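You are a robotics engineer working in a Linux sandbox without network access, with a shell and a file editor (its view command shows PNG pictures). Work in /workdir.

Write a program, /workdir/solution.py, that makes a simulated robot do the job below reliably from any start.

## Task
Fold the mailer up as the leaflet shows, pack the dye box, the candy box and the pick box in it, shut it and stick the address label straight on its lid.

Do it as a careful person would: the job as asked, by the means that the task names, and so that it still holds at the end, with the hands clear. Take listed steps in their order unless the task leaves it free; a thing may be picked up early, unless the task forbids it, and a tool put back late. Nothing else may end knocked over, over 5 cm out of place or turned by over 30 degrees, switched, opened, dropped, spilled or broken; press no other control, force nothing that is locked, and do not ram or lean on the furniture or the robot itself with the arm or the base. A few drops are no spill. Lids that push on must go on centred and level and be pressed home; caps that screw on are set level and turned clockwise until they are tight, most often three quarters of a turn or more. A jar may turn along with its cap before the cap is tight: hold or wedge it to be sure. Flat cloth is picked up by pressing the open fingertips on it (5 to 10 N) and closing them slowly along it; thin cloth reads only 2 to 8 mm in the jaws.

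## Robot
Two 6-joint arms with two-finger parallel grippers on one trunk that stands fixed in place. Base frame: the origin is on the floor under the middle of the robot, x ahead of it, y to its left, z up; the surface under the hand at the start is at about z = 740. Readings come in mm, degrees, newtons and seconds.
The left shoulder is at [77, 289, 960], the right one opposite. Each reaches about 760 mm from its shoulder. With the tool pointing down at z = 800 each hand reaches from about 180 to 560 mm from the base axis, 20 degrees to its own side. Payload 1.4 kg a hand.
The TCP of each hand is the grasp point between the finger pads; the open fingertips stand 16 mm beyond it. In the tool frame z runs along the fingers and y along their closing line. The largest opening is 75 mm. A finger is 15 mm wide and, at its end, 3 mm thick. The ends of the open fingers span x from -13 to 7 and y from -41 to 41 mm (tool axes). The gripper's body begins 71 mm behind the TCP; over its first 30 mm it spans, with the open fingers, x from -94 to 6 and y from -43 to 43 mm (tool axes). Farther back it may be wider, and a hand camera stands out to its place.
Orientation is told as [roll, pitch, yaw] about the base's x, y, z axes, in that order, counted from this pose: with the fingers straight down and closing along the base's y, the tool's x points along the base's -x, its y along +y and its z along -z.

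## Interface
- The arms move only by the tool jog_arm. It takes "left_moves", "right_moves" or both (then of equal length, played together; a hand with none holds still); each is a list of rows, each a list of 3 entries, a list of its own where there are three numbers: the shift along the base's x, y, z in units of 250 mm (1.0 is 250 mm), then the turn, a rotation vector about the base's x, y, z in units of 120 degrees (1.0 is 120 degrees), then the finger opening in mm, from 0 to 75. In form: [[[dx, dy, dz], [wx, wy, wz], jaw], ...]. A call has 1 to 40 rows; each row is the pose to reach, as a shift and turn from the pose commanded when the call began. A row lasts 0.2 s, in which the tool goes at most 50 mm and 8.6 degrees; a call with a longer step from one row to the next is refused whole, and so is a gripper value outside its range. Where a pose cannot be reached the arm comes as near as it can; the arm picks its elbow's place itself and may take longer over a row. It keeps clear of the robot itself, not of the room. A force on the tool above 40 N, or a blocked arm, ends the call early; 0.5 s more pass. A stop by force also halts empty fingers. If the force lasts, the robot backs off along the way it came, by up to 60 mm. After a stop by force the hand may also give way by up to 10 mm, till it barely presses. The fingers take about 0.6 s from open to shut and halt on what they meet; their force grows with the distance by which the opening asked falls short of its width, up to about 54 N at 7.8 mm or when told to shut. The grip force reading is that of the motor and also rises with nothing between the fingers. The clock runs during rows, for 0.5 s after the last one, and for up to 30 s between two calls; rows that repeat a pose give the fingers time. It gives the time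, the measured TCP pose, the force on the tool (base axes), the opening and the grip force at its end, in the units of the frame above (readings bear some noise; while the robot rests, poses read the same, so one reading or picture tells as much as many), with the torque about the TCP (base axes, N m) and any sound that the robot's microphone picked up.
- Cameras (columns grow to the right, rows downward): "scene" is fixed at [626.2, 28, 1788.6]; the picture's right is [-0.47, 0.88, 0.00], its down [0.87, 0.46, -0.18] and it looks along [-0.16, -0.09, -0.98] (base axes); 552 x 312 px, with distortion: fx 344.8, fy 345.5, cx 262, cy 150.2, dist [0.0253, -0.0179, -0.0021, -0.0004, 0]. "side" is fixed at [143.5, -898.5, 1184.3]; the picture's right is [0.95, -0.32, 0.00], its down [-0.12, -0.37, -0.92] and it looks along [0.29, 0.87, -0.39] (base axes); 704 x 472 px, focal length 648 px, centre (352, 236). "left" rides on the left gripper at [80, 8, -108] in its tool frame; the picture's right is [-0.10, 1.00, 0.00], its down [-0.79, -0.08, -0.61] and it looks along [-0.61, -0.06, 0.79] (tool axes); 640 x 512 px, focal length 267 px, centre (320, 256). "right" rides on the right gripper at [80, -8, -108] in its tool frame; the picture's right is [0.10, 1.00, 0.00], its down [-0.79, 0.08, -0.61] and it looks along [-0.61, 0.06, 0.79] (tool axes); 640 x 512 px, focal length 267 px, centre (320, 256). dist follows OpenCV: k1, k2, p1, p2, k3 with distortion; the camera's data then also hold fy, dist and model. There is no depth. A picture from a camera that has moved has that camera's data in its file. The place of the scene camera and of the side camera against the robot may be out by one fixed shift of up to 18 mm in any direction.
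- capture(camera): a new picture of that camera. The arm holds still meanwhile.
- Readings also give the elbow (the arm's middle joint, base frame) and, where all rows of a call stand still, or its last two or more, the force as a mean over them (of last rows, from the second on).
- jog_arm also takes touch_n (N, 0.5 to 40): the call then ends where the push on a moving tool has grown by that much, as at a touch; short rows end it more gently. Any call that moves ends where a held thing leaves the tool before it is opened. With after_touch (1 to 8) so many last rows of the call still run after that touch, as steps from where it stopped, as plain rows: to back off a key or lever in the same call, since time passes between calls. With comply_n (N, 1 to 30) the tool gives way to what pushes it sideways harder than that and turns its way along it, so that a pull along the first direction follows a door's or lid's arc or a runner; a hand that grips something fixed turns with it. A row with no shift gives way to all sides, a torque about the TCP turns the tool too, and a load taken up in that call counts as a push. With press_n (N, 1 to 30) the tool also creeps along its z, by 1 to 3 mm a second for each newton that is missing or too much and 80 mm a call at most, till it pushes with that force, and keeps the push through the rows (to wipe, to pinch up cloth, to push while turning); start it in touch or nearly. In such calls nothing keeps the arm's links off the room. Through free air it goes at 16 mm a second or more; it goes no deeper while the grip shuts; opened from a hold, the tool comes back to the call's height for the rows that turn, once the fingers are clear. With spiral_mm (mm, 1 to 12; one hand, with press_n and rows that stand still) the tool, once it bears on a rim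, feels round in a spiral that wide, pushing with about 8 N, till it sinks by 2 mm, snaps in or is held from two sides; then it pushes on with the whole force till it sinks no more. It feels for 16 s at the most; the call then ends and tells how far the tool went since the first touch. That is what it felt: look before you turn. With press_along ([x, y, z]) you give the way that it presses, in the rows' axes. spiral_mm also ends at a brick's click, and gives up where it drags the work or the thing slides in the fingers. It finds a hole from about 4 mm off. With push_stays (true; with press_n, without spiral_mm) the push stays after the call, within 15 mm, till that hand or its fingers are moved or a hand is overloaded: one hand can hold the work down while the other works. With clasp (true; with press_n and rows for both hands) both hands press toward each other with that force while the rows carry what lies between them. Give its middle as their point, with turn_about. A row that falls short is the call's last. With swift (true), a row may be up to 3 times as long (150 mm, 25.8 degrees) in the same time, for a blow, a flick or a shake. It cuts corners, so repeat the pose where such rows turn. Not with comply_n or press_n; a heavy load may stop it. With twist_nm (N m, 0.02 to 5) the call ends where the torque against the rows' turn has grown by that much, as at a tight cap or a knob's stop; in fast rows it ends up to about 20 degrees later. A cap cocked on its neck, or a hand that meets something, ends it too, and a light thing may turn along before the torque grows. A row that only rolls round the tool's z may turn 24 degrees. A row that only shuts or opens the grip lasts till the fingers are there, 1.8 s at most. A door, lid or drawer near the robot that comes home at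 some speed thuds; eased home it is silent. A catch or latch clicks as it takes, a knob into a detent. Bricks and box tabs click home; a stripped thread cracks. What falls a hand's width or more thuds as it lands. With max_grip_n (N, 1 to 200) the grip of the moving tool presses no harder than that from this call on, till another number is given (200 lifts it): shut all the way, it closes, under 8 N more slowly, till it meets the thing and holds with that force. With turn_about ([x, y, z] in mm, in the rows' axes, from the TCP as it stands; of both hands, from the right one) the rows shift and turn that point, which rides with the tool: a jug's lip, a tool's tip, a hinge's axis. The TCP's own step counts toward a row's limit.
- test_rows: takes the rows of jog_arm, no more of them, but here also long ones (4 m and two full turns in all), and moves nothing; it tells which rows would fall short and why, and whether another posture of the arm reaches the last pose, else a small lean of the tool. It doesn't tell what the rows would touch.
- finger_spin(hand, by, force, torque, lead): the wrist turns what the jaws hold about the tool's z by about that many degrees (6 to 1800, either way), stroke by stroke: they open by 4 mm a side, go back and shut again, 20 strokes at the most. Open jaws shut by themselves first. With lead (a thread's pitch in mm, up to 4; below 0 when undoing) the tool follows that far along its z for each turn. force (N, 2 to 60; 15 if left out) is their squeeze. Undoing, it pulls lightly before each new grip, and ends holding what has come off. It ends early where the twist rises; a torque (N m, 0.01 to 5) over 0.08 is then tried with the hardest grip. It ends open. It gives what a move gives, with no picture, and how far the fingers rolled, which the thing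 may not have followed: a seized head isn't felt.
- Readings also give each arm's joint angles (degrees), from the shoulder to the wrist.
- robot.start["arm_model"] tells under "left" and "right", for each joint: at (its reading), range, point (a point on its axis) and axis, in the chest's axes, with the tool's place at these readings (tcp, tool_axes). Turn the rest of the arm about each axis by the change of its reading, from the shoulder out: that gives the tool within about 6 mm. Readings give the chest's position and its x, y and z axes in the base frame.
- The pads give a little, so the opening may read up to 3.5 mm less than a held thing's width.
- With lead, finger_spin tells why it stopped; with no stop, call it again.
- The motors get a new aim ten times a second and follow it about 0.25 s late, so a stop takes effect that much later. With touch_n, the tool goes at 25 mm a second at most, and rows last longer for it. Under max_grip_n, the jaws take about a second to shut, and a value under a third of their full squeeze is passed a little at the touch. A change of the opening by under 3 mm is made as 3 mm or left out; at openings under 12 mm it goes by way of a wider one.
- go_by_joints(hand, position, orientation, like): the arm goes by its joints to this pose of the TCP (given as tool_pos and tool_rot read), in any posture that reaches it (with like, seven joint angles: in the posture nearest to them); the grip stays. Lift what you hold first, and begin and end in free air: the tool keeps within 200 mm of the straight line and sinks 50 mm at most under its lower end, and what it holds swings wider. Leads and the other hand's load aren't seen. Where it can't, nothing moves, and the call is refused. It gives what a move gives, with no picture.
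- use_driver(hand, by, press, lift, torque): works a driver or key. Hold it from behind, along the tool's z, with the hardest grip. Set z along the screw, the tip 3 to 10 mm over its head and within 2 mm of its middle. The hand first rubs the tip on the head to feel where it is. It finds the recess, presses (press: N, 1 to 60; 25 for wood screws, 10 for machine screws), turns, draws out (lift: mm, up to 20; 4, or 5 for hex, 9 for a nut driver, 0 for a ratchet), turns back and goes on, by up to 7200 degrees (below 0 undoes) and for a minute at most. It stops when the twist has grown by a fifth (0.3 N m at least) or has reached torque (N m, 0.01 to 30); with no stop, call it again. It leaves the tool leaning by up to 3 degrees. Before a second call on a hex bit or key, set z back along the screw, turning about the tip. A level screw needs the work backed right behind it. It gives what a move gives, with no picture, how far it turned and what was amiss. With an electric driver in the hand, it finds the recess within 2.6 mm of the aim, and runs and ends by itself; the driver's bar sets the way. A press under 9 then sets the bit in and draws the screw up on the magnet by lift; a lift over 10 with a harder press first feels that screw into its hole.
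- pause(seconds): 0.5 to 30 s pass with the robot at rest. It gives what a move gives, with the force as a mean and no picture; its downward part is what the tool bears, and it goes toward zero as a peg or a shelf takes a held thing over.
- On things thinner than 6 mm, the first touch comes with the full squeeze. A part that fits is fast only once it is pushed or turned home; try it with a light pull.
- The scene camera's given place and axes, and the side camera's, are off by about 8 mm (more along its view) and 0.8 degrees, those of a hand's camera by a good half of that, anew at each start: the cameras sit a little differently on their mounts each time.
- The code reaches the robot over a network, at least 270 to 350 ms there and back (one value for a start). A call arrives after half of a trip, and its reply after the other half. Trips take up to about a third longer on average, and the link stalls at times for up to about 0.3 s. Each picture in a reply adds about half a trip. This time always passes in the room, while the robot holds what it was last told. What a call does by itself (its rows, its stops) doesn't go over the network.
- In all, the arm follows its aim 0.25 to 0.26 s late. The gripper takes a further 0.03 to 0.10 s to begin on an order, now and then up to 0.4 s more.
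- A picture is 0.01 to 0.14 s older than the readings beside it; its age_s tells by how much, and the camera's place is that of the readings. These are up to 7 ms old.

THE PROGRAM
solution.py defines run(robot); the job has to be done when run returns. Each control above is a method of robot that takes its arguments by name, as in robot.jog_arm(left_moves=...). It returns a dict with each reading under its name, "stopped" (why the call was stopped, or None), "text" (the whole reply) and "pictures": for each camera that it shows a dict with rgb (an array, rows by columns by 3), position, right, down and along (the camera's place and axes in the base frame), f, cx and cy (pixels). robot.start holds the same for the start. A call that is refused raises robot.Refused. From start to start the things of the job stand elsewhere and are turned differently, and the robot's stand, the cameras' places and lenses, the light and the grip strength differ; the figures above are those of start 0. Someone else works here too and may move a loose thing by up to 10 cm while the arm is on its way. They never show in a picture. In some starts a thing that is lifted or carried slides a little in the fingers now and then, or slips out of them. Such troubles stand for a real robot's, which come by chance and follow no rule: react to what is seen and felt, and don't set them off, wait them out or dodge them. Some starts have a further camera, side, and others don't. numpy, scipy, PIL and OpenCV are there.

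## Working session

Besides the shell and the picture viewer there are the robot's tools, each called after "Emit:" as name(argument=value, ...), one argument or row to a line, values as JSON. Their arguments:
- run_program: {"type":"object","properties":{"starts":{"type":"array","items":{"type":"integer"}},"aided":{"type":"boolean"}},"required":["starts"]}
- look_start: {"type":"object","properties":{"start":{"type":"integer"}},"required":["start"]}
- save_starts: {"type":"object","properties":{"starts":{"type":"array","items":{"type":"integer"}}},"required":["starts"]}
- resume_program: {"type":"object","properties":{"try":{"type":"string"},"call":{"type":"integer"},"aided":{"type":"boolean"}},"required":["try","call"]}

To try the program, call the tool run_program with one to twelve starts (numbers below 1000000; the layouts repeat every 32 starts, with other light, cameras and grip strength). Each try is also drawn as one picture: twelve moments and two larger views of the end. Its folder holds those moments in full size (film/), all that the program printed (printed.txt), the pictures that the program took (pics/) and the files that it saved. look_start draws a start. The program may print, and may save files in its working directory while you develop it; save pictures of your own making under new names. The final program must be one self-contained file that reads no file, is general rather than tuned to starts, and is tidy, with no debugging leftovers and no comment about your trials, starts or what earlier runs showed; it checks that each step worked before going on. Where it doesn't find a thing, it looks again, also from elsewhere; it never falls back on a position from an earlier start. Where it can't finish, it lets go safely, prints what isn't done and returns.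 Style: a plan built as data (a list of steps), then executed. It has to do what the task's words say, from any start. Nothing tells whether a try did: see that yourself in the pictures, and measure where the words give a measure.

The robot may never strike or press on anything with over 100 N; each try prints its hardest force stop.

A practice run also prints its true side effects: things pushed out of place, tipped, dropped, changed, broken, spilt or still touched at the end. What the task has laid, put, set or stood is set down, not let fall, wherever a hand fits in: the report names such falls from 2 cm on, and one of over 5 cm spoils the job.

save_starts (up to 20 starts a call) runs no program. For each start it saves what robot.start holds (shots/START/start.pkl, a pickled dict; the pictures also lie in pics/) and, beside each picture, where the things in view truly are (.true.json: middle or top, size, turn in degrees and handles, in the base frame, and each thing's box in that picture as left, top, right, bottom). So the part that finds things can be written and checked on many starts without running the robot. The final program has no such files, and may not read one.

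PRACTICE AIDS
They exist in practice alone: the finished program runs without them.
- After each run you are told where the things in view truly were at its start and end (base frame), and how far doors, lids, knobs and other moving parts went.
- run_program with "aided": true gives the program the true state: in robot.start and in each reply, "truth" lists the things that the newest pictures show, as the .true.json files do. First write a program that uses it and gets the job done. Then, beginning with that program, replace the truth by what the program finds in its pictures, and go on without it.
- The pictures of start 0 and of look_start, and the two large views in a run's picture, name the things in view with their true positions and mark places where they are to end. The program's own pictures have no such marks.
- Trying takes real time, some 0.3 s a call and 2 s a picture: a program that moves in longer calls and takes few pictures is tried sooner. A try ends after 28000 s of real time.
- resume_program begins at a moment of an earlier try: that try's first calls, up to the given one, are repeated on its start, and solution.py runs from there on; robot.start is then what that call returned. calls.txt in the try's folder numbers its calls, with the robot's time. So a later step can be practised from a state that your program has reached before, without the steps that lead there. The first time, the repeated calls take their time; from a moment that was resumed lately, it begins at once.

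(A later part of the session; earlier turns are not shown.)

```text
truly, at the start (base frame, mm): mailer middle [451.0, -50.0, 741.0], turned -105.0 degrees; dye box middle [407.0, 215.0, 748.0], turned -179.0 degrees; mailer inside top [455.0, -51.0, 743.0], turned -105.0 degrees; candy box middle [524.0, 254.0, 748.0], turned -17.0 degrees; pick box middle [507.0, -326.0, 748.0], turned 22.0 degrees; address label middle [652.0, -317.0, 815.0], turned -74.0 degrees; mailer left front ear middle [393.0, 96.0, 741.0], turned to -0.0 degrees (shut 90.0, open 0.0); mailer front wall middle [360.0, -26.0, 741.0], turned to 0.0 degrees (shut 90.0, open 0.0); mailer left outer wall middle [486.0, 84.0, 741.0], turned to -0.0 degrees (shut 90.0, open 0.0); mailer left wall top middle [496.0, 121.0, 741.0], turned to 0.0 degrees (shut 90.0, open 0.0); mailer left inner wall middle [505.0, 157.0, 741.0], turned to 0.0 degrees (shut 90.0, open 0.0); mailer right front ear middle [329.0, -149.0, 741.0], turned to -0.0 degrees (shut 90.0, open 0.0); mailer left back ear middle [572.0, 48.0, 741.0], turned to 0.0 degrees (shut 90.0, open 0.0); mailer back wall middle [542.0, -74.0, 741.0], turned to -0.0 degrees (shut 90.0, open 0.0); mailer right outer wall middle [415.0, -184.0, 741.0], turned to -0.0 degrees (shut 90.0, open 0.0); mailer right inner wall middle [396.0, -258.0, 741.0], turned to 0.0 degrees (shut 90.0, open 0.0)
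truly, at the end (base frame, mm): mailer middle [451.0, -50.0, 741.0], turned -105.0 degrees; dye box middle [407.0, 215.0, 748.0], turned -179.0 degrees; mailer inside top [455.0, -51.0, 743.0], turned -105.0 degrees; candy box middle [524.0, 254.0, 748.0], turned -17.0 degrees; pick box middle [507.0, -326.0, 748.0], turned 22.0 degrees; address label middle [652.0, -317.0, 815.0], turned -74.0 degrees; fresh egg middle [418.0, 406.0, 772.0], turned -90.0 degrees; mailer right inner wall middle [396.0, -258.0, 741.0], turned to 0.0 degrees (shut 90.0, open 0.0); fresh egg middle [490.0, 406.0, 772.0], turned -90.0 degrees; mailer right wall top middle [406.0, -221.0, 741.0], turned to 0.0 degrees (shut 90.0, open 0.0); pulp tray middle [454.0, 468.0, 749.0], turned -90.0 degrees; fresh egg middle [490.0, 468.0, 772.0], turned -90.0 degrees; mailer right outer wall middle [415.0, -184.0, 741.0], turned to -0.0 degrees (shut 90.0, open 0.0); mailer right front ear middle [329.0, -149.0, 741.0], turned to -0.0 degrees (shut 90.0, open 0.0); fresh egg middle [490.0, 530.0, 772.0], turned -90.0 degrees; mailer right back ear middle [508.0, -196.0, 741.0], turned to 0.0 degrees (shut 90.0, open 0.0)
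truly, parts that move: mailer left front ear turns from 90 (shut) to 0 (open) degrees: -0 at the start, -0 to -0 on the way, -0 at the end; mailer front wall turns from 90 (shut) to 0 (open) degrees: 0 at the start, 0 to 0 on the way, 0 at the end; mailer left outer wall turns from 90 (shut) to 0 (open) degrees: -0 at the start, -0 to -0 on the way, -0 at the end; mailer left wall top turns from 90 (shut) to 0 (open) degrees: 0 at the start, 0 to 0 on the way, 0 at the end; mailer left inner wall turns from 90 (shut) to 0 (open) degrees: 0 at the start, 0 to 0 on the way, 0 at the end; mailer right front ear turns from 90 (shut) to 0 (open) degrees: -0 at the start, -0 to -0 on the way, -0 at the end; mailer left back ear turns from 90 (shut) to 0 (open) degrees: 0 at the start, 0 to 0 on the way, 0 at the end; mailer back wall turns from 90 (shut) to 0 (open) degrees: -0 at the start, -0 to -0 on the way, -0 at the end
Could not look round: the boxes and the label are not all to be found
   n 47 ['survey:1206']
Could not look round: the boxes and the label are not all to be found
   n 101 ['survey:1206']
FAILED 0 n 110 RuntimeError('step') []
end M 450,-48,-105 d-1,2,0  real 211

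start 54: the program ran to its end; ended at 77 s after 47 calls; force stops 0; side effects: none; picture: runs/134_start54/film.png
truly, at the start (base frame, mm): mailer middle [423.0, -106.0, 741.0], turned -106.0 degrees; dye box middle [630.0, 135.0, 748.0], turned 164.0 degrees; mailer inside top [427.0, -107.0, 743.0], turned -106.0 degrees; candy box middle [529.0, 224.0, 748.0], turned 15.0 degrees; pick box middle [443.0, -392.0, 748.0], turned -120.0 degrees; address label middle [698.0, -410.0, 815.0], turned -89.0 degrees; fresh egg middle [368.0, 430.0, 772.0], turned -90.0 degrees; fresh egg middle [368.0, 368.0, 772.0], turned -90.0 degrees; rack handle middle [357.0, 505.0, 762.0], turned -90.0 degrees; fresh egg middle [368.0, 306.0, 772.0], turned -90.0 degrees; fresh egg middle [440.0, 430.0, 772.0], turned -90.0 degrees; pulp tray middle [404.0, 368.0, 749.0], turned -90.0 degrees; fresh egg middle [440.0, 368.0, 772.0], turned -90.0 degrees; fresh egg middle [440.0, 306.0, 772.0], turned -90.0 degrees; water beaker middle [482.0, 488.0, 773.0], turned -90.0 degrees; mailer right inner wall middle [365.0, -312.0, 741.0], turned to 0.0 degrees (shut 90.0, open 0.0)
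truly, at the end (base frame, mm): mailer middle [423.0, -106.0, 741.0], turned -106.0 degrees; dye box middle [630.0, 135.0, 748.0], turned 164.0 degrees; mailer inside top [427.0, -107.0, 743.0], turned -106.0 degrees; candy box middle [529.0, 224.0, 748.0], turned 15.0 degrees; pick box middle [443.0, -392.0, 748.0], turned -120.0 degrees; address label middle [698.0, -410.0, 815.0], turned -89.0 degrees; fresh egg middle [368.0, 368.0, 772.0], turned -90.0 degrees; fresh egg middle [368.0, 306.0, 772.0], turned -90.0 degrees; fresh egg middle [368.0, 430.0, 772.0], turned -90.0 degrees; fresh egg middle [440.0, 368.0, 772.0], turned -90.0 degrees; fresh egg middle [440.0, 306.0, 772.0], turned -90.0 degrees; mailer right inner wall middle [365.0, -312.0, 741.0], turned to 0.0 degrees (shut 90.0, open 0.0); pulp tray middle [404.0, 368.0, 749.0], turned -90.0 degrees; mailer right wall top middle [375.0, -276.0, 741.0], turned to 0.0 degrees (shut 90.0, open 0.0); mailer right outer wall middle [386.0, -239.0, 741.0], turned to -0.0 degrees (shut 90.0, open 0.0); rack handle middle [357.0, 505.0, 762.0], turned -90.0 degrees
truly, parts that move: mailer right inner wall turns from 90 (shut) to 0 (open) degrees: 0 at the start, 0 to 0 on the way, 0 at the end; mailer right wall top turns from 90 (shut) to 0 (open) degrees: 0 at the start, 0 to 0 on the way, 0 at the end; mailer right outer wall turns from 90 (shut) to 0 (open) degrees: -0 at the start, -0 to -0 on the way, -0 at the end; mailer right back ear turns from 90 (shut) to 0 (open) degrees: 0 at the start, 0 to 0 on the way, 0 at the end; mailer front wall turns from 90 (shut) to 0 (open) degrees: 0 at the start, 0 to 0 on the way, 0 at the end; mailer left front ear turns from 90 (shut) to 0 (open) degrees: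 -0 at the start, -0 to -0 on the way, -0 at the end; mailer left outer wall turns from 90 (shut) to 0 (open) degrees: -0 at the start, -0 to -0 on the way, -0 at the end; mailer left wall top turns from 90 (shut) to 0 (open) degrees: 0 at the start, 0 to 0 on the way, 0 at the end
0 survey n45 t72 M 430,-108,-106 d7,-2,0 
end M 430,-108,-106 d7,-2,0  real 104

start 55: the program ran to its end; ended at 77 s after 47 calls; force stops 0; side effects: none; picture: runs/134_start55/film.png
truly, at the start (base frame, mm): mailer middle [373.0, -153.0, 741.0], turned -113.0 degrees; dye box middle [385.0, 154.0, 748.0], turned 4.0 degrees; mailer inside top [377.0, -155.0, 743.0], turned -113.0 degrees; candy box middle [627.0, 125.0, 748.0], turned -72.0 degrees; pick box middle [483.0, -460.0, 748.0], turned -81.0 degrees; address label middle [632.0, -425.0, 815.0], turned -118.0 degrees; mailer left front ear middle [337.0, -1.0, 741.0], turned to -0.0 degrees (shut 90.0, open 0.0); mailer right outer wall middle [319.0, -281.0, 741.0], turned to -0.0 degrees (shut 90.0, open 0.0); mailer right front ear middle [238.0, -233.0, 741.0], turned to -0.0 degrees (shut 90.0, open 0.0); mailer right wall top middle [304.0, -316.0, 741.0], turned to 0.0 degrees (shut 90.0, open 0.0); mailer front wall middle [287.0, -117.0, 741.0], turned to 0.0 degrees (shut 90.0, open 0.0); mailer right back ear middle [409.0, -306.0, 741.0], turned to 0.0 degrees (shut 90.0, open 0.0); mailer right inner wall middle [289.0, -351.0, 741.0], turned to 0.0 degrees (shut 90.0, open 0.0); mailer back wall middle [460.0, -190.0, 741.0], turned to -0.0 degrees (shut 90.0, open 0.0); mailer left outer wall middle [427.0, -25.0, 741.0], turned to -0.0 degrees (shut 90.0, open 0.0); mailer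 left wall top middle [442.0, 10.0, 741.0], turned to 0.0 degrees (shut 90.0, open 0.0)
truly, at the end (base frame, mm): mailer middle [373.0, -153.0, 741.0], turned -113.0 degrees; dye box middle [385.0, 154.0, 748.0], turned 4.0 degrees; mailer inside top [377.0, -155.0, 743.0], turned -113.0 degrees; candy box middle [627.0, 125.0, 748.0], turned -72.0 degrees; pick box middle [483.0, -460.0, 748.0], turned -81.0 degrees; address label middle [632.0, -425.0, 815.0], turned -118.0 degrees; fresh egg middle [318.0, 318.0, 772.0], turned -90.0 degrees; fresh egg middle [318.0, 380.0, 772.0], turned -90.0 degrees; fresh egg middle [390.0, 318.0, 772.0], turned -90.0 degrees; fresh egg middle [390.0, 380.0, 772.0], turned -90.0 degrees; fresh egg middle [318.0, 256.0, 772.0], turned -90.0 degrees; pulp tray middle [354.0, 318.0, 749.0], turned -90.0 degrees; fresh egg middle [390.0, 256.0, 772.0], turned -90.0 degrees; mailer right wall top middle [304.0, -316.0, 741.0], turned to 0.0 degrees (shut 90.0, open 0.0); mailer right inner wall middle [289.0, -351.0, 741.0], turned to 0.0 degrees (shut 90.0, open 0.0); rack handle middle [307.0, 455.0, 762.0], turned -90.0 degrees
truly, parts that move: mailer left front ear turns from 90 (shut) to 0 (open) degrees: -0 at the start, -0 to -0 on the way, -0 at the end; mailer right outer wall turns from 90 (shut) to 0 (open) degrees: -0 at the start, -0 to -0 on the way, -0 at the end; mailer right front ear turns from 90 (shut) to 0 (open) degrees: -0 at the start, -0 to -0 on the way, -0 at the end; mailer right wall top turns from 90 (shut) to 0 (open) degrees: 0 at the start, 0 to 0 on the way, 0 at the end; mailer front wall turns from 90 (shut) to 0 (open) degrees: 0 at the start, 0 to 0 on the way, 0 at the end; mailer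 right back ear turns from 90 (shut) to 0 (open) degrees: 0 at the start, 0 to 0 on the way, 0 at the end; mailer right inner wall turns from 90 (shut) to 0 (open) degrees: 0 at the start, 0 to 0 on the way, 0 at the end; mailer back wall turns from 90 (shut) to 0 (open) degrees: -0 at the start, -0 to -0 on the way, -0 at the end
0 survey n45 t72 M 379,-149,-112 d6,4,1 
end M 379,-149,-112 d6,4,1  real 95

start 56: the program ran to its end; ended at 80 s after 49 calls; force stops 0; side effects: none; picture: runs/134_start56/film.png
truly, at the start (base frame, mm): mailer middle [379.0, -37.0, 741.0], turned -121.0 degrees; dye box middle [259.0, 203.0, 748.0], turned 169.0 degrees; mailer inside top [383.0, -39.0, 743.0], turned -121.0 degrees; candy box middle [372.0, 237.0, 748.0], turned -92.0 degrees; pick box middle [290.0, -337.0, 748.0], turned -31.0 degrees; address label middle [485.0, -357.0, 815.0], turned -103.0 degrees; mailer left front ear middle [365.0, 119.0, 741.0], turned to -0.0 degrees (shut 90.0, open 0.0); mailer front wall middle [299.0, 12.0, 741.0], turned to 0.0 degrees (shut 90.0, open 0.0); mailer left outer wall middle [451.0, 82.0, 741.0], turned to -0.0 degrees (shut 90.0, open 0.0); mailer left wall top middle [470.0, 115.0, 741.0], turned to 0.0 degrees (shut 90.0, open 0.0); mailer left inner wall middle [490.0, 147.0, 741.0], turned to 0.0 degrees (shut 90.0, open 0.0); mailer right outer wall middle [308.0, -155.0, 741.0], turned to -0.0 degrees (shut 90.0, open 0.0); mailer right wall top middle [289.0, -188.0, 741.0], turned to 0.0 degrees (shut 90.0, open 0.0); mailer right inner wall middle [269.0, -221.0, 741.0], turned to 0.0 degrees (shut 90.0, open 0.0); mailer right front ear middle [235.0, -97.0, 741.0], turned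 to -0.0 degrees (shut 90.0, open 0.0); mailer left back ear middle [524.0, 24.0, 741.0], turned to 0.0 degrees (shut 90.0, open 0.0)
truly, at the end (base frame, mm): mailer middle [379.0, -37.0, 741.0], turned -121.0 degrees; dye box middle [259.0, 203.0, 748.0], turned 169.0 degrees; mailer inside top [383.0, -39.0, 743.0], turned -121.0 degrees; candy box middle [372.0, 237.0, 748.0], turned -92.0 degrees; pick box middle [290.0, -337.0, 748.0], turned -31.0 degrees; address label middle [485.0, -357.0, 815.0], turned -103.0 degrees; fresh egg middle [340.0, 356.0, 772.0], turned -90.0 degrees; fresh egg middle [268.0, 356.0, 772.0], turned -90.0 degrees; fresh egg middle [340.0, 418.0, 772.0], turned -90.0 degrees; fresh egg middle [268.0, 418.0, 772.0], turned -90.0 degrees; pulp tray middle [304.0, 418.0, 749.0], turned -90.0 degrees; fresh egg middle [340.0, 480.0, 772.0], turned -90.0 degrees; fresh egg middle [268.0, 480.0, 772.0], turned -90.0 degrees; mailer right inner wall middle [269.0, -221.0, 741.0], turned to 0.0 degrees (shut 90.0, open 0.0); cooker lid middle [487.0, 428.0, 778.0], turned -88.0 degrees; label feeder middle [520.0, -365.0, 777.0], turned -103.0 degrees
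truly, parts that move: mailer left front ear turns from 90 (shut) to 0 (open) degrees: -0 at the start, -0 to -0 on the way, -0 at the end; mailer front wall turns from 90 (shut) to 0 (open) degrees: 0 at the start, 0 to 0 on the way, 0 at the end; mailer left outer wall turns from 90 (shut) to 0 (open) degrees: -0 at the start, -0 to -0 on the way, -0 at the end; mailer left wall top turns from 90 (shut) to 0 (open) degrees: 0 at the start, 0 to 0 on the way, 0 at the end; mailer left inner wall turns from 90 (shut) to 0 (open) degrees: 0 at the start, 0 to 0 on the way, 0 at the end; mailer right outer wall turns from 90 (shut) to 0 (open) degrees: -0 at the start, -0 to -0 on the way, -0 at the end; mailer right wall top turns from 90 (shut) to 0 (open) degrees: 0 at the start, 0 to 0 on the way, 0 at the end; mailer right inner wall turns from 90 (shut) to 0 (open) degrees: 0 at the start, 0 to 0 on the way, 0 at the end
0 survey n47 t74 M 378,-36,-121 d-1,1,0 
end M 378,-36,-121 d-1,1,0  real 97

start 57: the program ran to its end; ended at 88 s after 51 calls; force stops 0; side effects: none; picture: runs/134_start57/film.png
truly, at the start (base frame, mm): mailer middle [381.0, -57.0, 741.0], turned -88.0 degrees; dye box middle [292.0, 290.0, 748.0], turned 80.0 degrees; mailer inside top [385.0, -57.0, 743.0], turned -88.0 degrees; candy box middle [541.0, 200.0, 748.0], turned 72.0 degrees; pick box middle [265.0, -307.0, 748.0], turned 70.0 degrees; address label middle [562.0, -318.0, 815.0], turned -86.0 degrees; mailer right front ear middle [292.0, -186.0, 741.0], turned to -0.0 degrees (shut 90.0, open 0.0); mailer left front ear middle [284.0, 67.0, 741.0], turned to -0.0 degrees (shut 90.0, open 0.0); mailer right outer wall middle [385.0, -195.0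, 741.0], turned to -0.0 degrees (shut 90.0, open 0.0); mailer right wall top middle [386.0, -234.0, 741.0], turned to 0.0 degrees (shut 90.0, open 0.0); mailer front wall middle [287.0, -60.0, 741.0], turned to 0.0 degrees (shut 90.0, open 0.0); mailer right inner wall middle [387.0, -271.0, 741.0], turned to 0.0 degrees (shut 90.0, open 0.0); mailer left outer wall middle [376.0, 82.0, 741.0], turned to -0.0 degrees (shut 90.0, open 0.0); mailer left wall top middle [375.0, 120.0, 741.0], turned to 0.0 degrees (shut 90.0, open 0.0); mailer left inner wall middle [374.0, 158.0, 741.0], turned to 0.0 degrees (shut 90.0, open 0.0); mailer right back ear middle [477.0, -180.0, 741.0], turned to 0.0 degrees (shut 90.0, open 0.0)
truly, at the end (base frame, mm): mailer middle [381.0, -57.0, 741.0], turned -88.0 degrees; dye box middle [292.0, 290.0, 748.0], turned 80.0 degrees; mailer inside top [385.0, -57.0, 743.0], turned -88.0 degrees; candy box middle [541.0, 200.0, 748.0], turned 72.0 degrees; pick box middle [265.0, -307.0, 748.0], turned 70.0 degrees; address label middle [562.0, -318.0, 815.0], turned -86.0 degrees; fresh egg middle [340.0, 406.0, 772.0], turned -90.0 degrees; fresh egg middle [268.0, 406.0, 772.0], turned -90.0 degrees; fresh egg middle [340.0, 468.0, 772.0], turned -90.0 degrees; mailer right inner wall middle [387.0, -271.0, 741.0], turned to 0.0 degrees (shut 90.0, open 0.0); fresh egg middle [268.0, 468.0, 772.0], turned -90.0 degrees; pulp tray middle [304.0, 468.0, 749.0], turned -90.0 degrees; mailer right wall top middle [386.0, -234.0, 741.0], turned to 0.0 degrees (shut 90.0, open 0.0); mailer right outer wall middle [385.0, -195.0, 741.0], turned to -0.0 degrees (shut 90.0, open 0.0); fresh egg middle [340.0, 530.0, 772.0], turned -90.0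 degrees; mailer right front ear middle [292.0, -186.0, 741.0], turned to -0.0 degrees (shut 90.0, open 0.0)
truly, parts that move: mailer right front ear turns from 90 (shut) to 0 (open) degrees: -0 at the start, -0 to -0 on the way, -0 at the end; mailer left front ear turns from 90 (shut) to 0 (open) degrees: -0 at the start, -0 to -0 on the way, -0 at the end; mailer right outer wall turns from 90 (shut) to 0 (open) degrees: -0 at the start, -0 to -0 on the way, -0 at the end; mailer right wall top turns from 90 (shut) to 0 (open) degrees: 0 at the start, 0 to 0 on the way, 0 at the end; mailer front wall turns from 90 (shut) to 0 (open) degrees: 0 at the start, 0 to 0 on the way, 0 at the end; mailer right inner wall turns from 90 (shut) to 0 (open) degrees: 0 at the start, 0 to 0 on the way, 0 at the end; mailer left outer wall turns from 90 (shut) to 0 (open) degrees: -0 at the start, -0 to -0 on the way, -0 at the end; mailer left wall top turns from 90 (shut) to 0 (open) degrees: 0 at the start, 0 to 0 on the way, 0 at the end
0 survey n49 t82 M 382,-59,-88 d1,-2,-0 
end M 382,-59,-88 d1,-2,-0  real 108

start 58: the program ran to its end; ended at 85 s after 49 calls; force stops 0; side effects: none; picture: runs/134_start58/film.png
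truly, at the start (base frame, mm): mailer middle [371.0, -60.0, 741.0], turned -111.0 degrees; dye box middle [516.0, 242.0, 748.0], turned -37.0 degrees; mailer inside top [375.0, -61.0, 743.0], turned -111.0 degrees; candy box middle [326.0, 183.0, 748.0], turned 8.0 degrees; pick box middle [283.0, -394.0, 748.0], turned 111.0 degrees; address label middle [616.0, -345.0, 815.0], turned -111.0 degrees; mailer right wall top middle [309.0, -226.0, 741.0], turned to 0.0 degrees (shut 90.0, open 0.0); mailer right inner wall middle [295.0, -261.0, 741.0], turned to 0.0 degrees (shut 90.0, open 0.0); mailer right outer wall middle [322.0, -190.0, 741.0], turned to -0.0 degrees (shut 90.0, open 0.0); mailer front wall middle [283.0, -27.0, 741.0], turned to 0.0 degrees (shut 90.0, open 0.0); mailer left front ear middle [328.0, 91.0, 741.0], turned to -0.0 degrees (shut 90.0, open 0.0); mailer right back ear middle [413.0, -211.0, 741.0], turned to 0.0 degrees (shut 90.0, open 0.0); mailer right front ear middle [240.0, -146.0, 741.0], turned to -0.0 degrees (shut 90.0, open 0.0); mailer left outer wall middle [419.0, 70.0, 741.0], turned to -0.0 degrees (shut 90.0, open 0.0); mailer left wall top middle [433.0, 105.0, 741.0], turned to 0.0 degrees (shut 90.0, open 0.0); mailer right lid wing middle [504.0, -236.0, 741.0], turned to 0.0 degrees (shut 90.0, open 0.0)
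truly, at the end (base frame, mm): mailer middle [371.0, -60.0, 741.0], turned -111.0 degrees; dye box middle [516.0, 242.0, 748.0], turned -37.0 degrees; mailer inside top [375.0, -61.0, 743.0], turned -111.0 degrees; candy box middle [326.0, 183.0, 748.0], turned 8.0 degrees; pick box middle [283.0, -394.0, 748.0], turned 111.0 degrees; address label middle [616.0, -345.0, 815.0], turned -111.0 degrees; fresh egg middle [318.0, 356.0, 772.0], turned -90.0 degrees; fresh egg middle [390.0, 356.0, 772.0], turned -90.0 degrees; fresh egg middle [318.0, 418.0, 772.0], turned -90.0 degrees; fresh egg middle [390.0, 418.0, 772.0], turned -90.0 degrees; pulp tray middle [354.0, 418.0, 749.0], turned -90.0 degrees; mailer right inner wall middle [295.0, -261.0, 741.0], turned to 0.0 degrees (shut 90.0, open 0.0); fresh egg middle [318.0, 480.0, 772.0], turned -90.0 degrees; fresh egg middle [390.0, 480.0, 772.0], turned -90.0 degrees; mailer right wall top middle [309.0, -226.0, 741.0], turned to 0.0 degrees (shut 90.0, open 0.0); mailer right outer wall middle [322.0, -190.0, 741.0], turned to -0.0 degrees (shut 90.0, open 0.0)
truly, parts that move: mailer right wall top turns from 90 (shut) to 0 (open) degrees: 0 at the start, 0 to 0 on the way, 0 at the end; mailer right inner wall turns from 90 (shut) to 0 (open) degrees: 0 at the start, 0 to 0 on the way, 0 at the end; mailer right outer wall turns from 90 (shut) to 0 (open) degrees: -0 at the start, -0 to -0 on the way, -0 at the end; mailer front wall turns from 90 (shut) to 0 (open) degrees: 0 at the start, 0 to 0 on the way, 0 at the end; mailer left front ear turns from 90 (shut) to 0 (open) degrees: -0 at the start, -0 to -0 on the way, -0 at the end; mailer right back ear turns from 90 (shut) to 0 (open) degrees: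 0 at the start, 0 to 0 on the way, 0 at the end; mailer right front ear turns from 90 (shut) to 0 (open) degrees: -0 at the start, -0 to -0 on the way, -0 at the end; mailer left outer wall turns from 90 (shut) to 0 (open) degrees: -0 at the start, -0 to -0 on the way, -0 at the end
0 survey n47 t79 M 367,-60,-111 d-4,-0,0 
end M 367,-60,-111 d-4,-0,0  real 117

start 61: the program ran to its end; ended at 88 s after 53 calls; force stops 0; side effects: none; picture: runs/134_start61/film.png
truly, at the start (base frame, mm): mailer middle [331.0, -44.0, 741.0], turned -89.0 degrees; dye box middle [292.0, 270.0, 748.0], turned -143.0 degrees; mailer inside top [335.0, -44.0, 743.0], turned -89.0 degrees; candy box middle [452.0, 290.0, 748.0], turned 154.0 degrees; pick box middle [266.0, -345.0, 748.0], turned 47.0 degrees; address label middle [457.0, -257.0, 815.0], turned -96.0 degrees; mailer left outer wall middle [327.0, 94.0, 741.0], turned to -0.0 degrees (shut 90.0, open 0.0); mailer left wall top middle [326.0, 133.0, 741.0], turned to 0.0 degrees (shut 90.0, open 0.0); mailer left inner wall middle [325.0, 170.0, 741.0], turned to 0.0 degrees (shut 90.0, open 0.0); mailer left front ear middle [235.0, 80.0, 741.0], turned to -0.0 degrees (shut 90.0, open 0.0); mailer left back ear middle [420.0, 85.0, 741.0], turned to 0.0 degrees (shut 90.0, open 0.0); mailer front wall middle [237.0, -47.0, 741.0], turned to 0.0 degrees (shut 90.0, open 0.0); mailer back wall middle [425.0, -42.0, 741.0], turned to -0.0 degrees (shut 90.0, open 0.0); mailer right outer wall middle [334.0, -183.0, 741.0], turned to -0.0 degrees (shut 90.0, open 0.0); mailer right front ear middle [241.0, -173.0, 741.0], turned to -0.0 degrees (shut 90.0, open 0.0); mailer right wall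 top middle [335.0, -221.0, 741.0], turned to 0.0 degrees (shut 90.0, open 0.0)
truly, at the end (base frame, mm): mailer middle [331.0, -44.0, 741.0], turned -89.0 degrees; dye box middle [292.0, 270.0, 748.0], turned -143.0 degrees; mailer inside top [335.0, -44.0, 743.0], turned -89.0 degrees; candy box middle [452.0, 290.0, 748.0], turned 154.0 degrees; pick box middle [266.0, -345.0, 748.0], turned 47.0 degrees; address label middle [457.0, -257.0, 815.0], turned -96.0 degrees; fresh egg middle [290.0, 406.0, 772.0], turned -90.0 degrees; fresh egg middle [218.0, 406.0, 772.0], turned -90.0 degrees; fresh egg middle [290.0, 468.0, 772.0], turned -90.0 degrees; mailer right inner wall middle [336.0, -259.0, 741.0], turned to 0.0 degrees (shut 90.0, open 0.0); mailer right wall top middle [335.0, -221.0, 741.0], turned to 0.0 degrees (shut 90.0, open 0.0); fresh egg middle [218.0, 468.0, 772.0], turned -90.0 degrees; cooker lid middle [437.0, 478.0, 778.0], turned -88.0 degrees; label feeder middle [492.0, -260.0, 777.0], turned -96.0 degrees; pulp tray middle [254.0, 468.0, 749.0], turned -90.0 degrees; mailer right outer wall middle [334.0, -183.0, 741.0], turned to -0.0 degrees (shut 90.0, open 0.0)
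truly, parts that move: mailer left outer wall turns from 90 (shut) to 0 (open) degrees: -0 at the start, -0 to -0 on the way, -0 at the end; mailer left wall top turns from 90 (shut) to 0 (open) degrees: 0 at the start, 0 to 0 on the way, 0 at the end; mailer left inner wall turns from 90 (shut) to 0 (open) degrees: 0 at the start, 0 to 0 on the way, 0 at the end; mailer left front ear turns from 90 (shut) to 0 (open) degrees: -0 at the start, -0 to -0 on the way, -0 at the end; mailer left back ear turns from 90 (shut) to 0 (open) degrees: 0 at the start, 0 to 0 on the way, 0 at the end; mailer front wall turns from 90 (shut) to 0 (open) degrees: 0 at the start, 0 to 0 on the way, 0 at the end; mailer back wall turns from 90 (shut) to 0 (open) degrees: -0 at the start, -0 to -0 on the way, -0 at the end; mailer right outer wall turns from 90 (shut) to 0 (open) degrees: -0 at the start, -0 to -0 on the way, -0 at the end
0 survey n51 t82 M 326,-41,-88 d-5,3,1 
end M 326,-41,-88 d-5,3,1  real 123

start 62: the program ran to its end; ended at 80 s after 47 calls; force stops 0; side effects: none; picture: runs/134_start62/film.png
truly, at the start (base frame, mm): mailer middle [432.0, 31.0, 741.0], turned -89.0 degrees; dye box middle [293.0, 299.0, 748.0], turned -114.0 degrees; mailer inside top [436.0, 31.0, 743.0], turned -89.0 degrees; candy box middle [564.0, 330.0, 748.0], turned 77.0 degrees; pick box middle [403.0, -301.0, 748.0], turned -86.0 degrees; address label middle [575.0, -278.0, 815.0], turned -76.0 degrees; mailer right front ear middle [343.0, -98.0, 741.0], turned to -0.0 degrees (shut 90.0, open 0.0); mailer left front ear middle [337.0, 155.0, 741.0], turned to -0.0 degrees (shut 90.0, open 0.0); mailer front wall middle [339.0, 28.0, 741.0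], turned to 0.0 degrees (shut 90.0, open 0.0); mailer right outer wall middle [436.0, -108.0, 741.0], turned to -0.0 degrees (shut 90.0, open 0.0); mailer right wall top middle [436.0, -146.0, 741.0], turned to 0.0 degrees (shut 90.0, open 0.0); mailer right inner wall middle [437.0, -184.0, 741.0], turned to 0.0 degrees (shut 90.0, open 0.0); mailer left outer wall middle [429.0, 169.0, 741.0], turned to -0.0 degrees (shut 90.0, open 0.0); mailer left wall top middle [428.0, 208.0, 741.0], turned to 0.0 degrees (shut 90.0, open 0.0); mailer left inner wall middle [427.0, 245.0, 741.0], turned to 0.0 degrees (shut 90.0, open 0.0); mailer right back ear middle [528.0, -93.0, 741.0], turned to 0.0 degrees (shut 90.0, open 0.0)
truly, at the end (base frame, mm): mailer middle [432.0, 31.0, 741.0], turned -89.0 degrees; dye box middle [293.0, 299.0, 748.0], turned -114.0 degrees; mailer inside top [436.0, 31.0, 743.0], turned -89.0 degrees; candy box middle [564.0, 330.0, 748.0], turned 77.0 degrees; pick box middle [403.0, -301.0, 748.0], turned -86.0 degrees; address label middle [575.0, -278.0, 815.0], turned -76.0 degrees; fresh egg middle [318.0, 456.0, 772.0], turned -90.0 degrees; fresh egg middle [390.0, 456.0, 772.0], turned -90.0 degrees; mailer left inner wall middle [427.0, 245.0, 741.0], turned to 0.0 degrees (shut 90.0, open 0.0); fresh egg middle [390.0, 518.0, 772.0], turned -90.0 degrees; mailer left wall top middle [428.0, 208.0, 741.0], turned to 0.0 degrees (shut 90.0, open 0.0); pulp tray middle [354.0, 518.0, 749.0], turned -90.0 degrees; mailer left front ear middle [337.0, 155.0, 741.0], turned to -0.0 degrees (shut 90.0, open 0.0); mailer right inner wall middle [437.0, -184.0, 741.0], turned to 0.0 degrees (shut 90.0, open 0.0); mailer left outer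 wall middle [429.0, 169.0, 741.0], turned to -0.0 degrees (shut 90.0, open 0.0); mailer right wall top middle [436.0, -146.0, 741.0], turned to 0.0 degrees (shut 90.0, open 0.0)
truly, parts that move: mailer right front ear turns from 90 (shut) to 0 (open) degrees: -0 at the start, -0 to -0 on the way, -0 at the end; mailer left front ear turns from 90 (shut) to 0 (open) degrees: -0 at the start, -0 to -0 on the way, -0 at the end; mailer front wall turns from 90 (shut) to 0 (open) degrees: 0 at the start, 0 to 0 on the way, 0 at the end; mailer right outer wall turns from 90 (shut) to 0 (open) degrees: -0 at the start, -0 to -0 on the way, -0 at the end; mailer right wall top turns from 90 (shut) to 0 (open) degrees: 0 at the start, 0 to 0 on the way, 0 at the end; mailer right inner wall turns from 90 (shut) to 0 (open) degrees: 0 at the start, 0 to 0 on the way, 0 at the end; mailer left outer wall turns from 90 (shut) to 0 (open) degrees: -0 at the start, -0 to -0 on the way, -0 at the end; mailer left wall top turns from 90 (shut) to 0 (open) degrees: 0 at the start, 0 to 0 on the way, 0 at the end
0 survey n45 t75 M 427,33,-88 d-5,2,1 
end M 427,33,-88 d-5,2,1  real 111

start 63: the program ran to its end; ended at 90 s after 53 calls; force stops 0; side effects: none; picture: runs/134_start63/film.png
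truly, at the start (base frame, mm): mailer middle [339.0, -15.0, 741.0], turned -75.0 degrees; dye box middle [251.0, 311.0, 748.0], turned -152.0 degrees; mailer inside top [343.0, -14.0, 743.0], turned -75.0 degrees; candy box middle [364.0, 309.0, 748.0], turned 137.0 degrees; pick box middle [271.0, -282.0, 748.0], turned 162.0 degrees; address label middle [481.0, -283.0, 815.0], turned -83.0 degrees; mailer left wall top middle [294.0, 156.0, 741.0], turned to 0.0 degrees (shut 90.0, open 0.0); mailer left outer wall middle [303.0, 119.0, 741.0], turned to -0.0 degrees (shut 90.0, open 0.0); mailer left inner wall middle [284.0, 192.0, 741.0], turned to 0.0 degrees (shut 90.0, open 0.0); mailer left back ear middle [396.0, 131.0, 741.0], turned to 0.0 degrees (shut 90.0, open 0.0); mailer left front ear middle [217.0, 83.0, 741.0], turned to -0.0 degrees (shut 90.0, open 0.0); mailer front wall middle [248.0, -39.0, 741.0], turned to 0.0 degrees (shut 90.0, open 0.0); mailer right front ear middle [282.0, -161.0, 741.0], turned to -0.0 degrees (shut 90.0, open 0.0); mailer back wall middle [430.0, 9.0, 741.0], turned to -0.0 degrees (shut 90.0, open 0.0); mailer left lid wing middle [489.0, 147.0, 741.0], turned to 0.0 degrees (shut 90.0, open 0.0); mailer right outer wall middle [374.0, -149.0, 741.0], turned to -0.0 degrees (shut 90.0, open 0.0)
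truly, at the end (base frame, mm): mailer middle [339.0, -15.0, 741.0], turned -75.0 degrees; dye box middle [251.0, 311.0, 748.0], turned -152.0 degrees; mailer inside top [343.0, -14.0, 743.0], turned -75.0 degrees; candy box middle [364.0, 309.0, 748.0], turned 137.0 degrees; pick box middle [271.0, -282.0, 748.0], turned 162.0 degrees; address label middle [481.0, -283.0, 815.0], turned -83.0 degrees; fresh egg middle [340.0, 406.0, 772.0], turned -90.0 degrees; fresh egg middle [268.0, 406.0, 772.0], turned -90.0 degrees; fresh egg middle [340.0, 468.0, 772.0], turned -90.0 degrees; fresh egg middle [268.0, 468.0, 772.0], turned -90.0 degrees; pulp tray middle [304.0, 468.0, 749.0], turned -90.0 degrees; mailer right inner wall middle [394.0, -223.0, 741.0], turned to 0.0 degrees (shut 90.0, open 0.0); mailer left inner wall middle [284.0, 192.0, 741.0], turned to 0.0 degrees (shut 90.0, open 0.0); fresh egg middle [340.0, 530.0, 772.0], turned -90.0 degrees; label feeder middle [516.0, -279.0, 777.0], turned -83.0 degrees; mailer right wall top middle [384.0, -186.0, 741.0], turned to 0.0 degrees (shut 90.0, open 0.0)
truly, parts that move: mailer left wall top turns from 90 (shut) to 0 (open) degrees: 0 at the start, 0 to 0 on the way, 0 at the end; mailer left outer wall turns from 90 (shut) to 0 (open) degrees: -0 at the start, -0 to -0 on the way, -0 at the end; mailer left inner wall turns from 90 (shut) to 0 (open) degrees: 0 at the start, 0 to 0 on the way, 0 at the end; mailer left back ear turns from 90 (shut) to 0 (open) degrees: 0 at the start, 0 to 0 on the way, 0 at the end; mailer left front ear turns from 90 (shut) to 0 (open) degrees: -0 at the start, -0 to -0 on the way, -0 at the end; mailer front wall turns from 90 (shut) to 0 (open) degrees: 0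 at the start, 0 to 0 on the way, 0 at the end; mailer right front ear turns from 90 (shut) to 0 (open) degrees: -0 at the start, -0 to -0 on the way, -0 at the end; mailer back wall turns from 90 (shut) to 0 (open) degrees: -0 at the start, -0 to -0 on the way, -0 at the end
0 survey n51 t84 M 337,-13,-75 d-2,2,-0 
end M 337,-13,-75 d-2,2,-0  real 102
```

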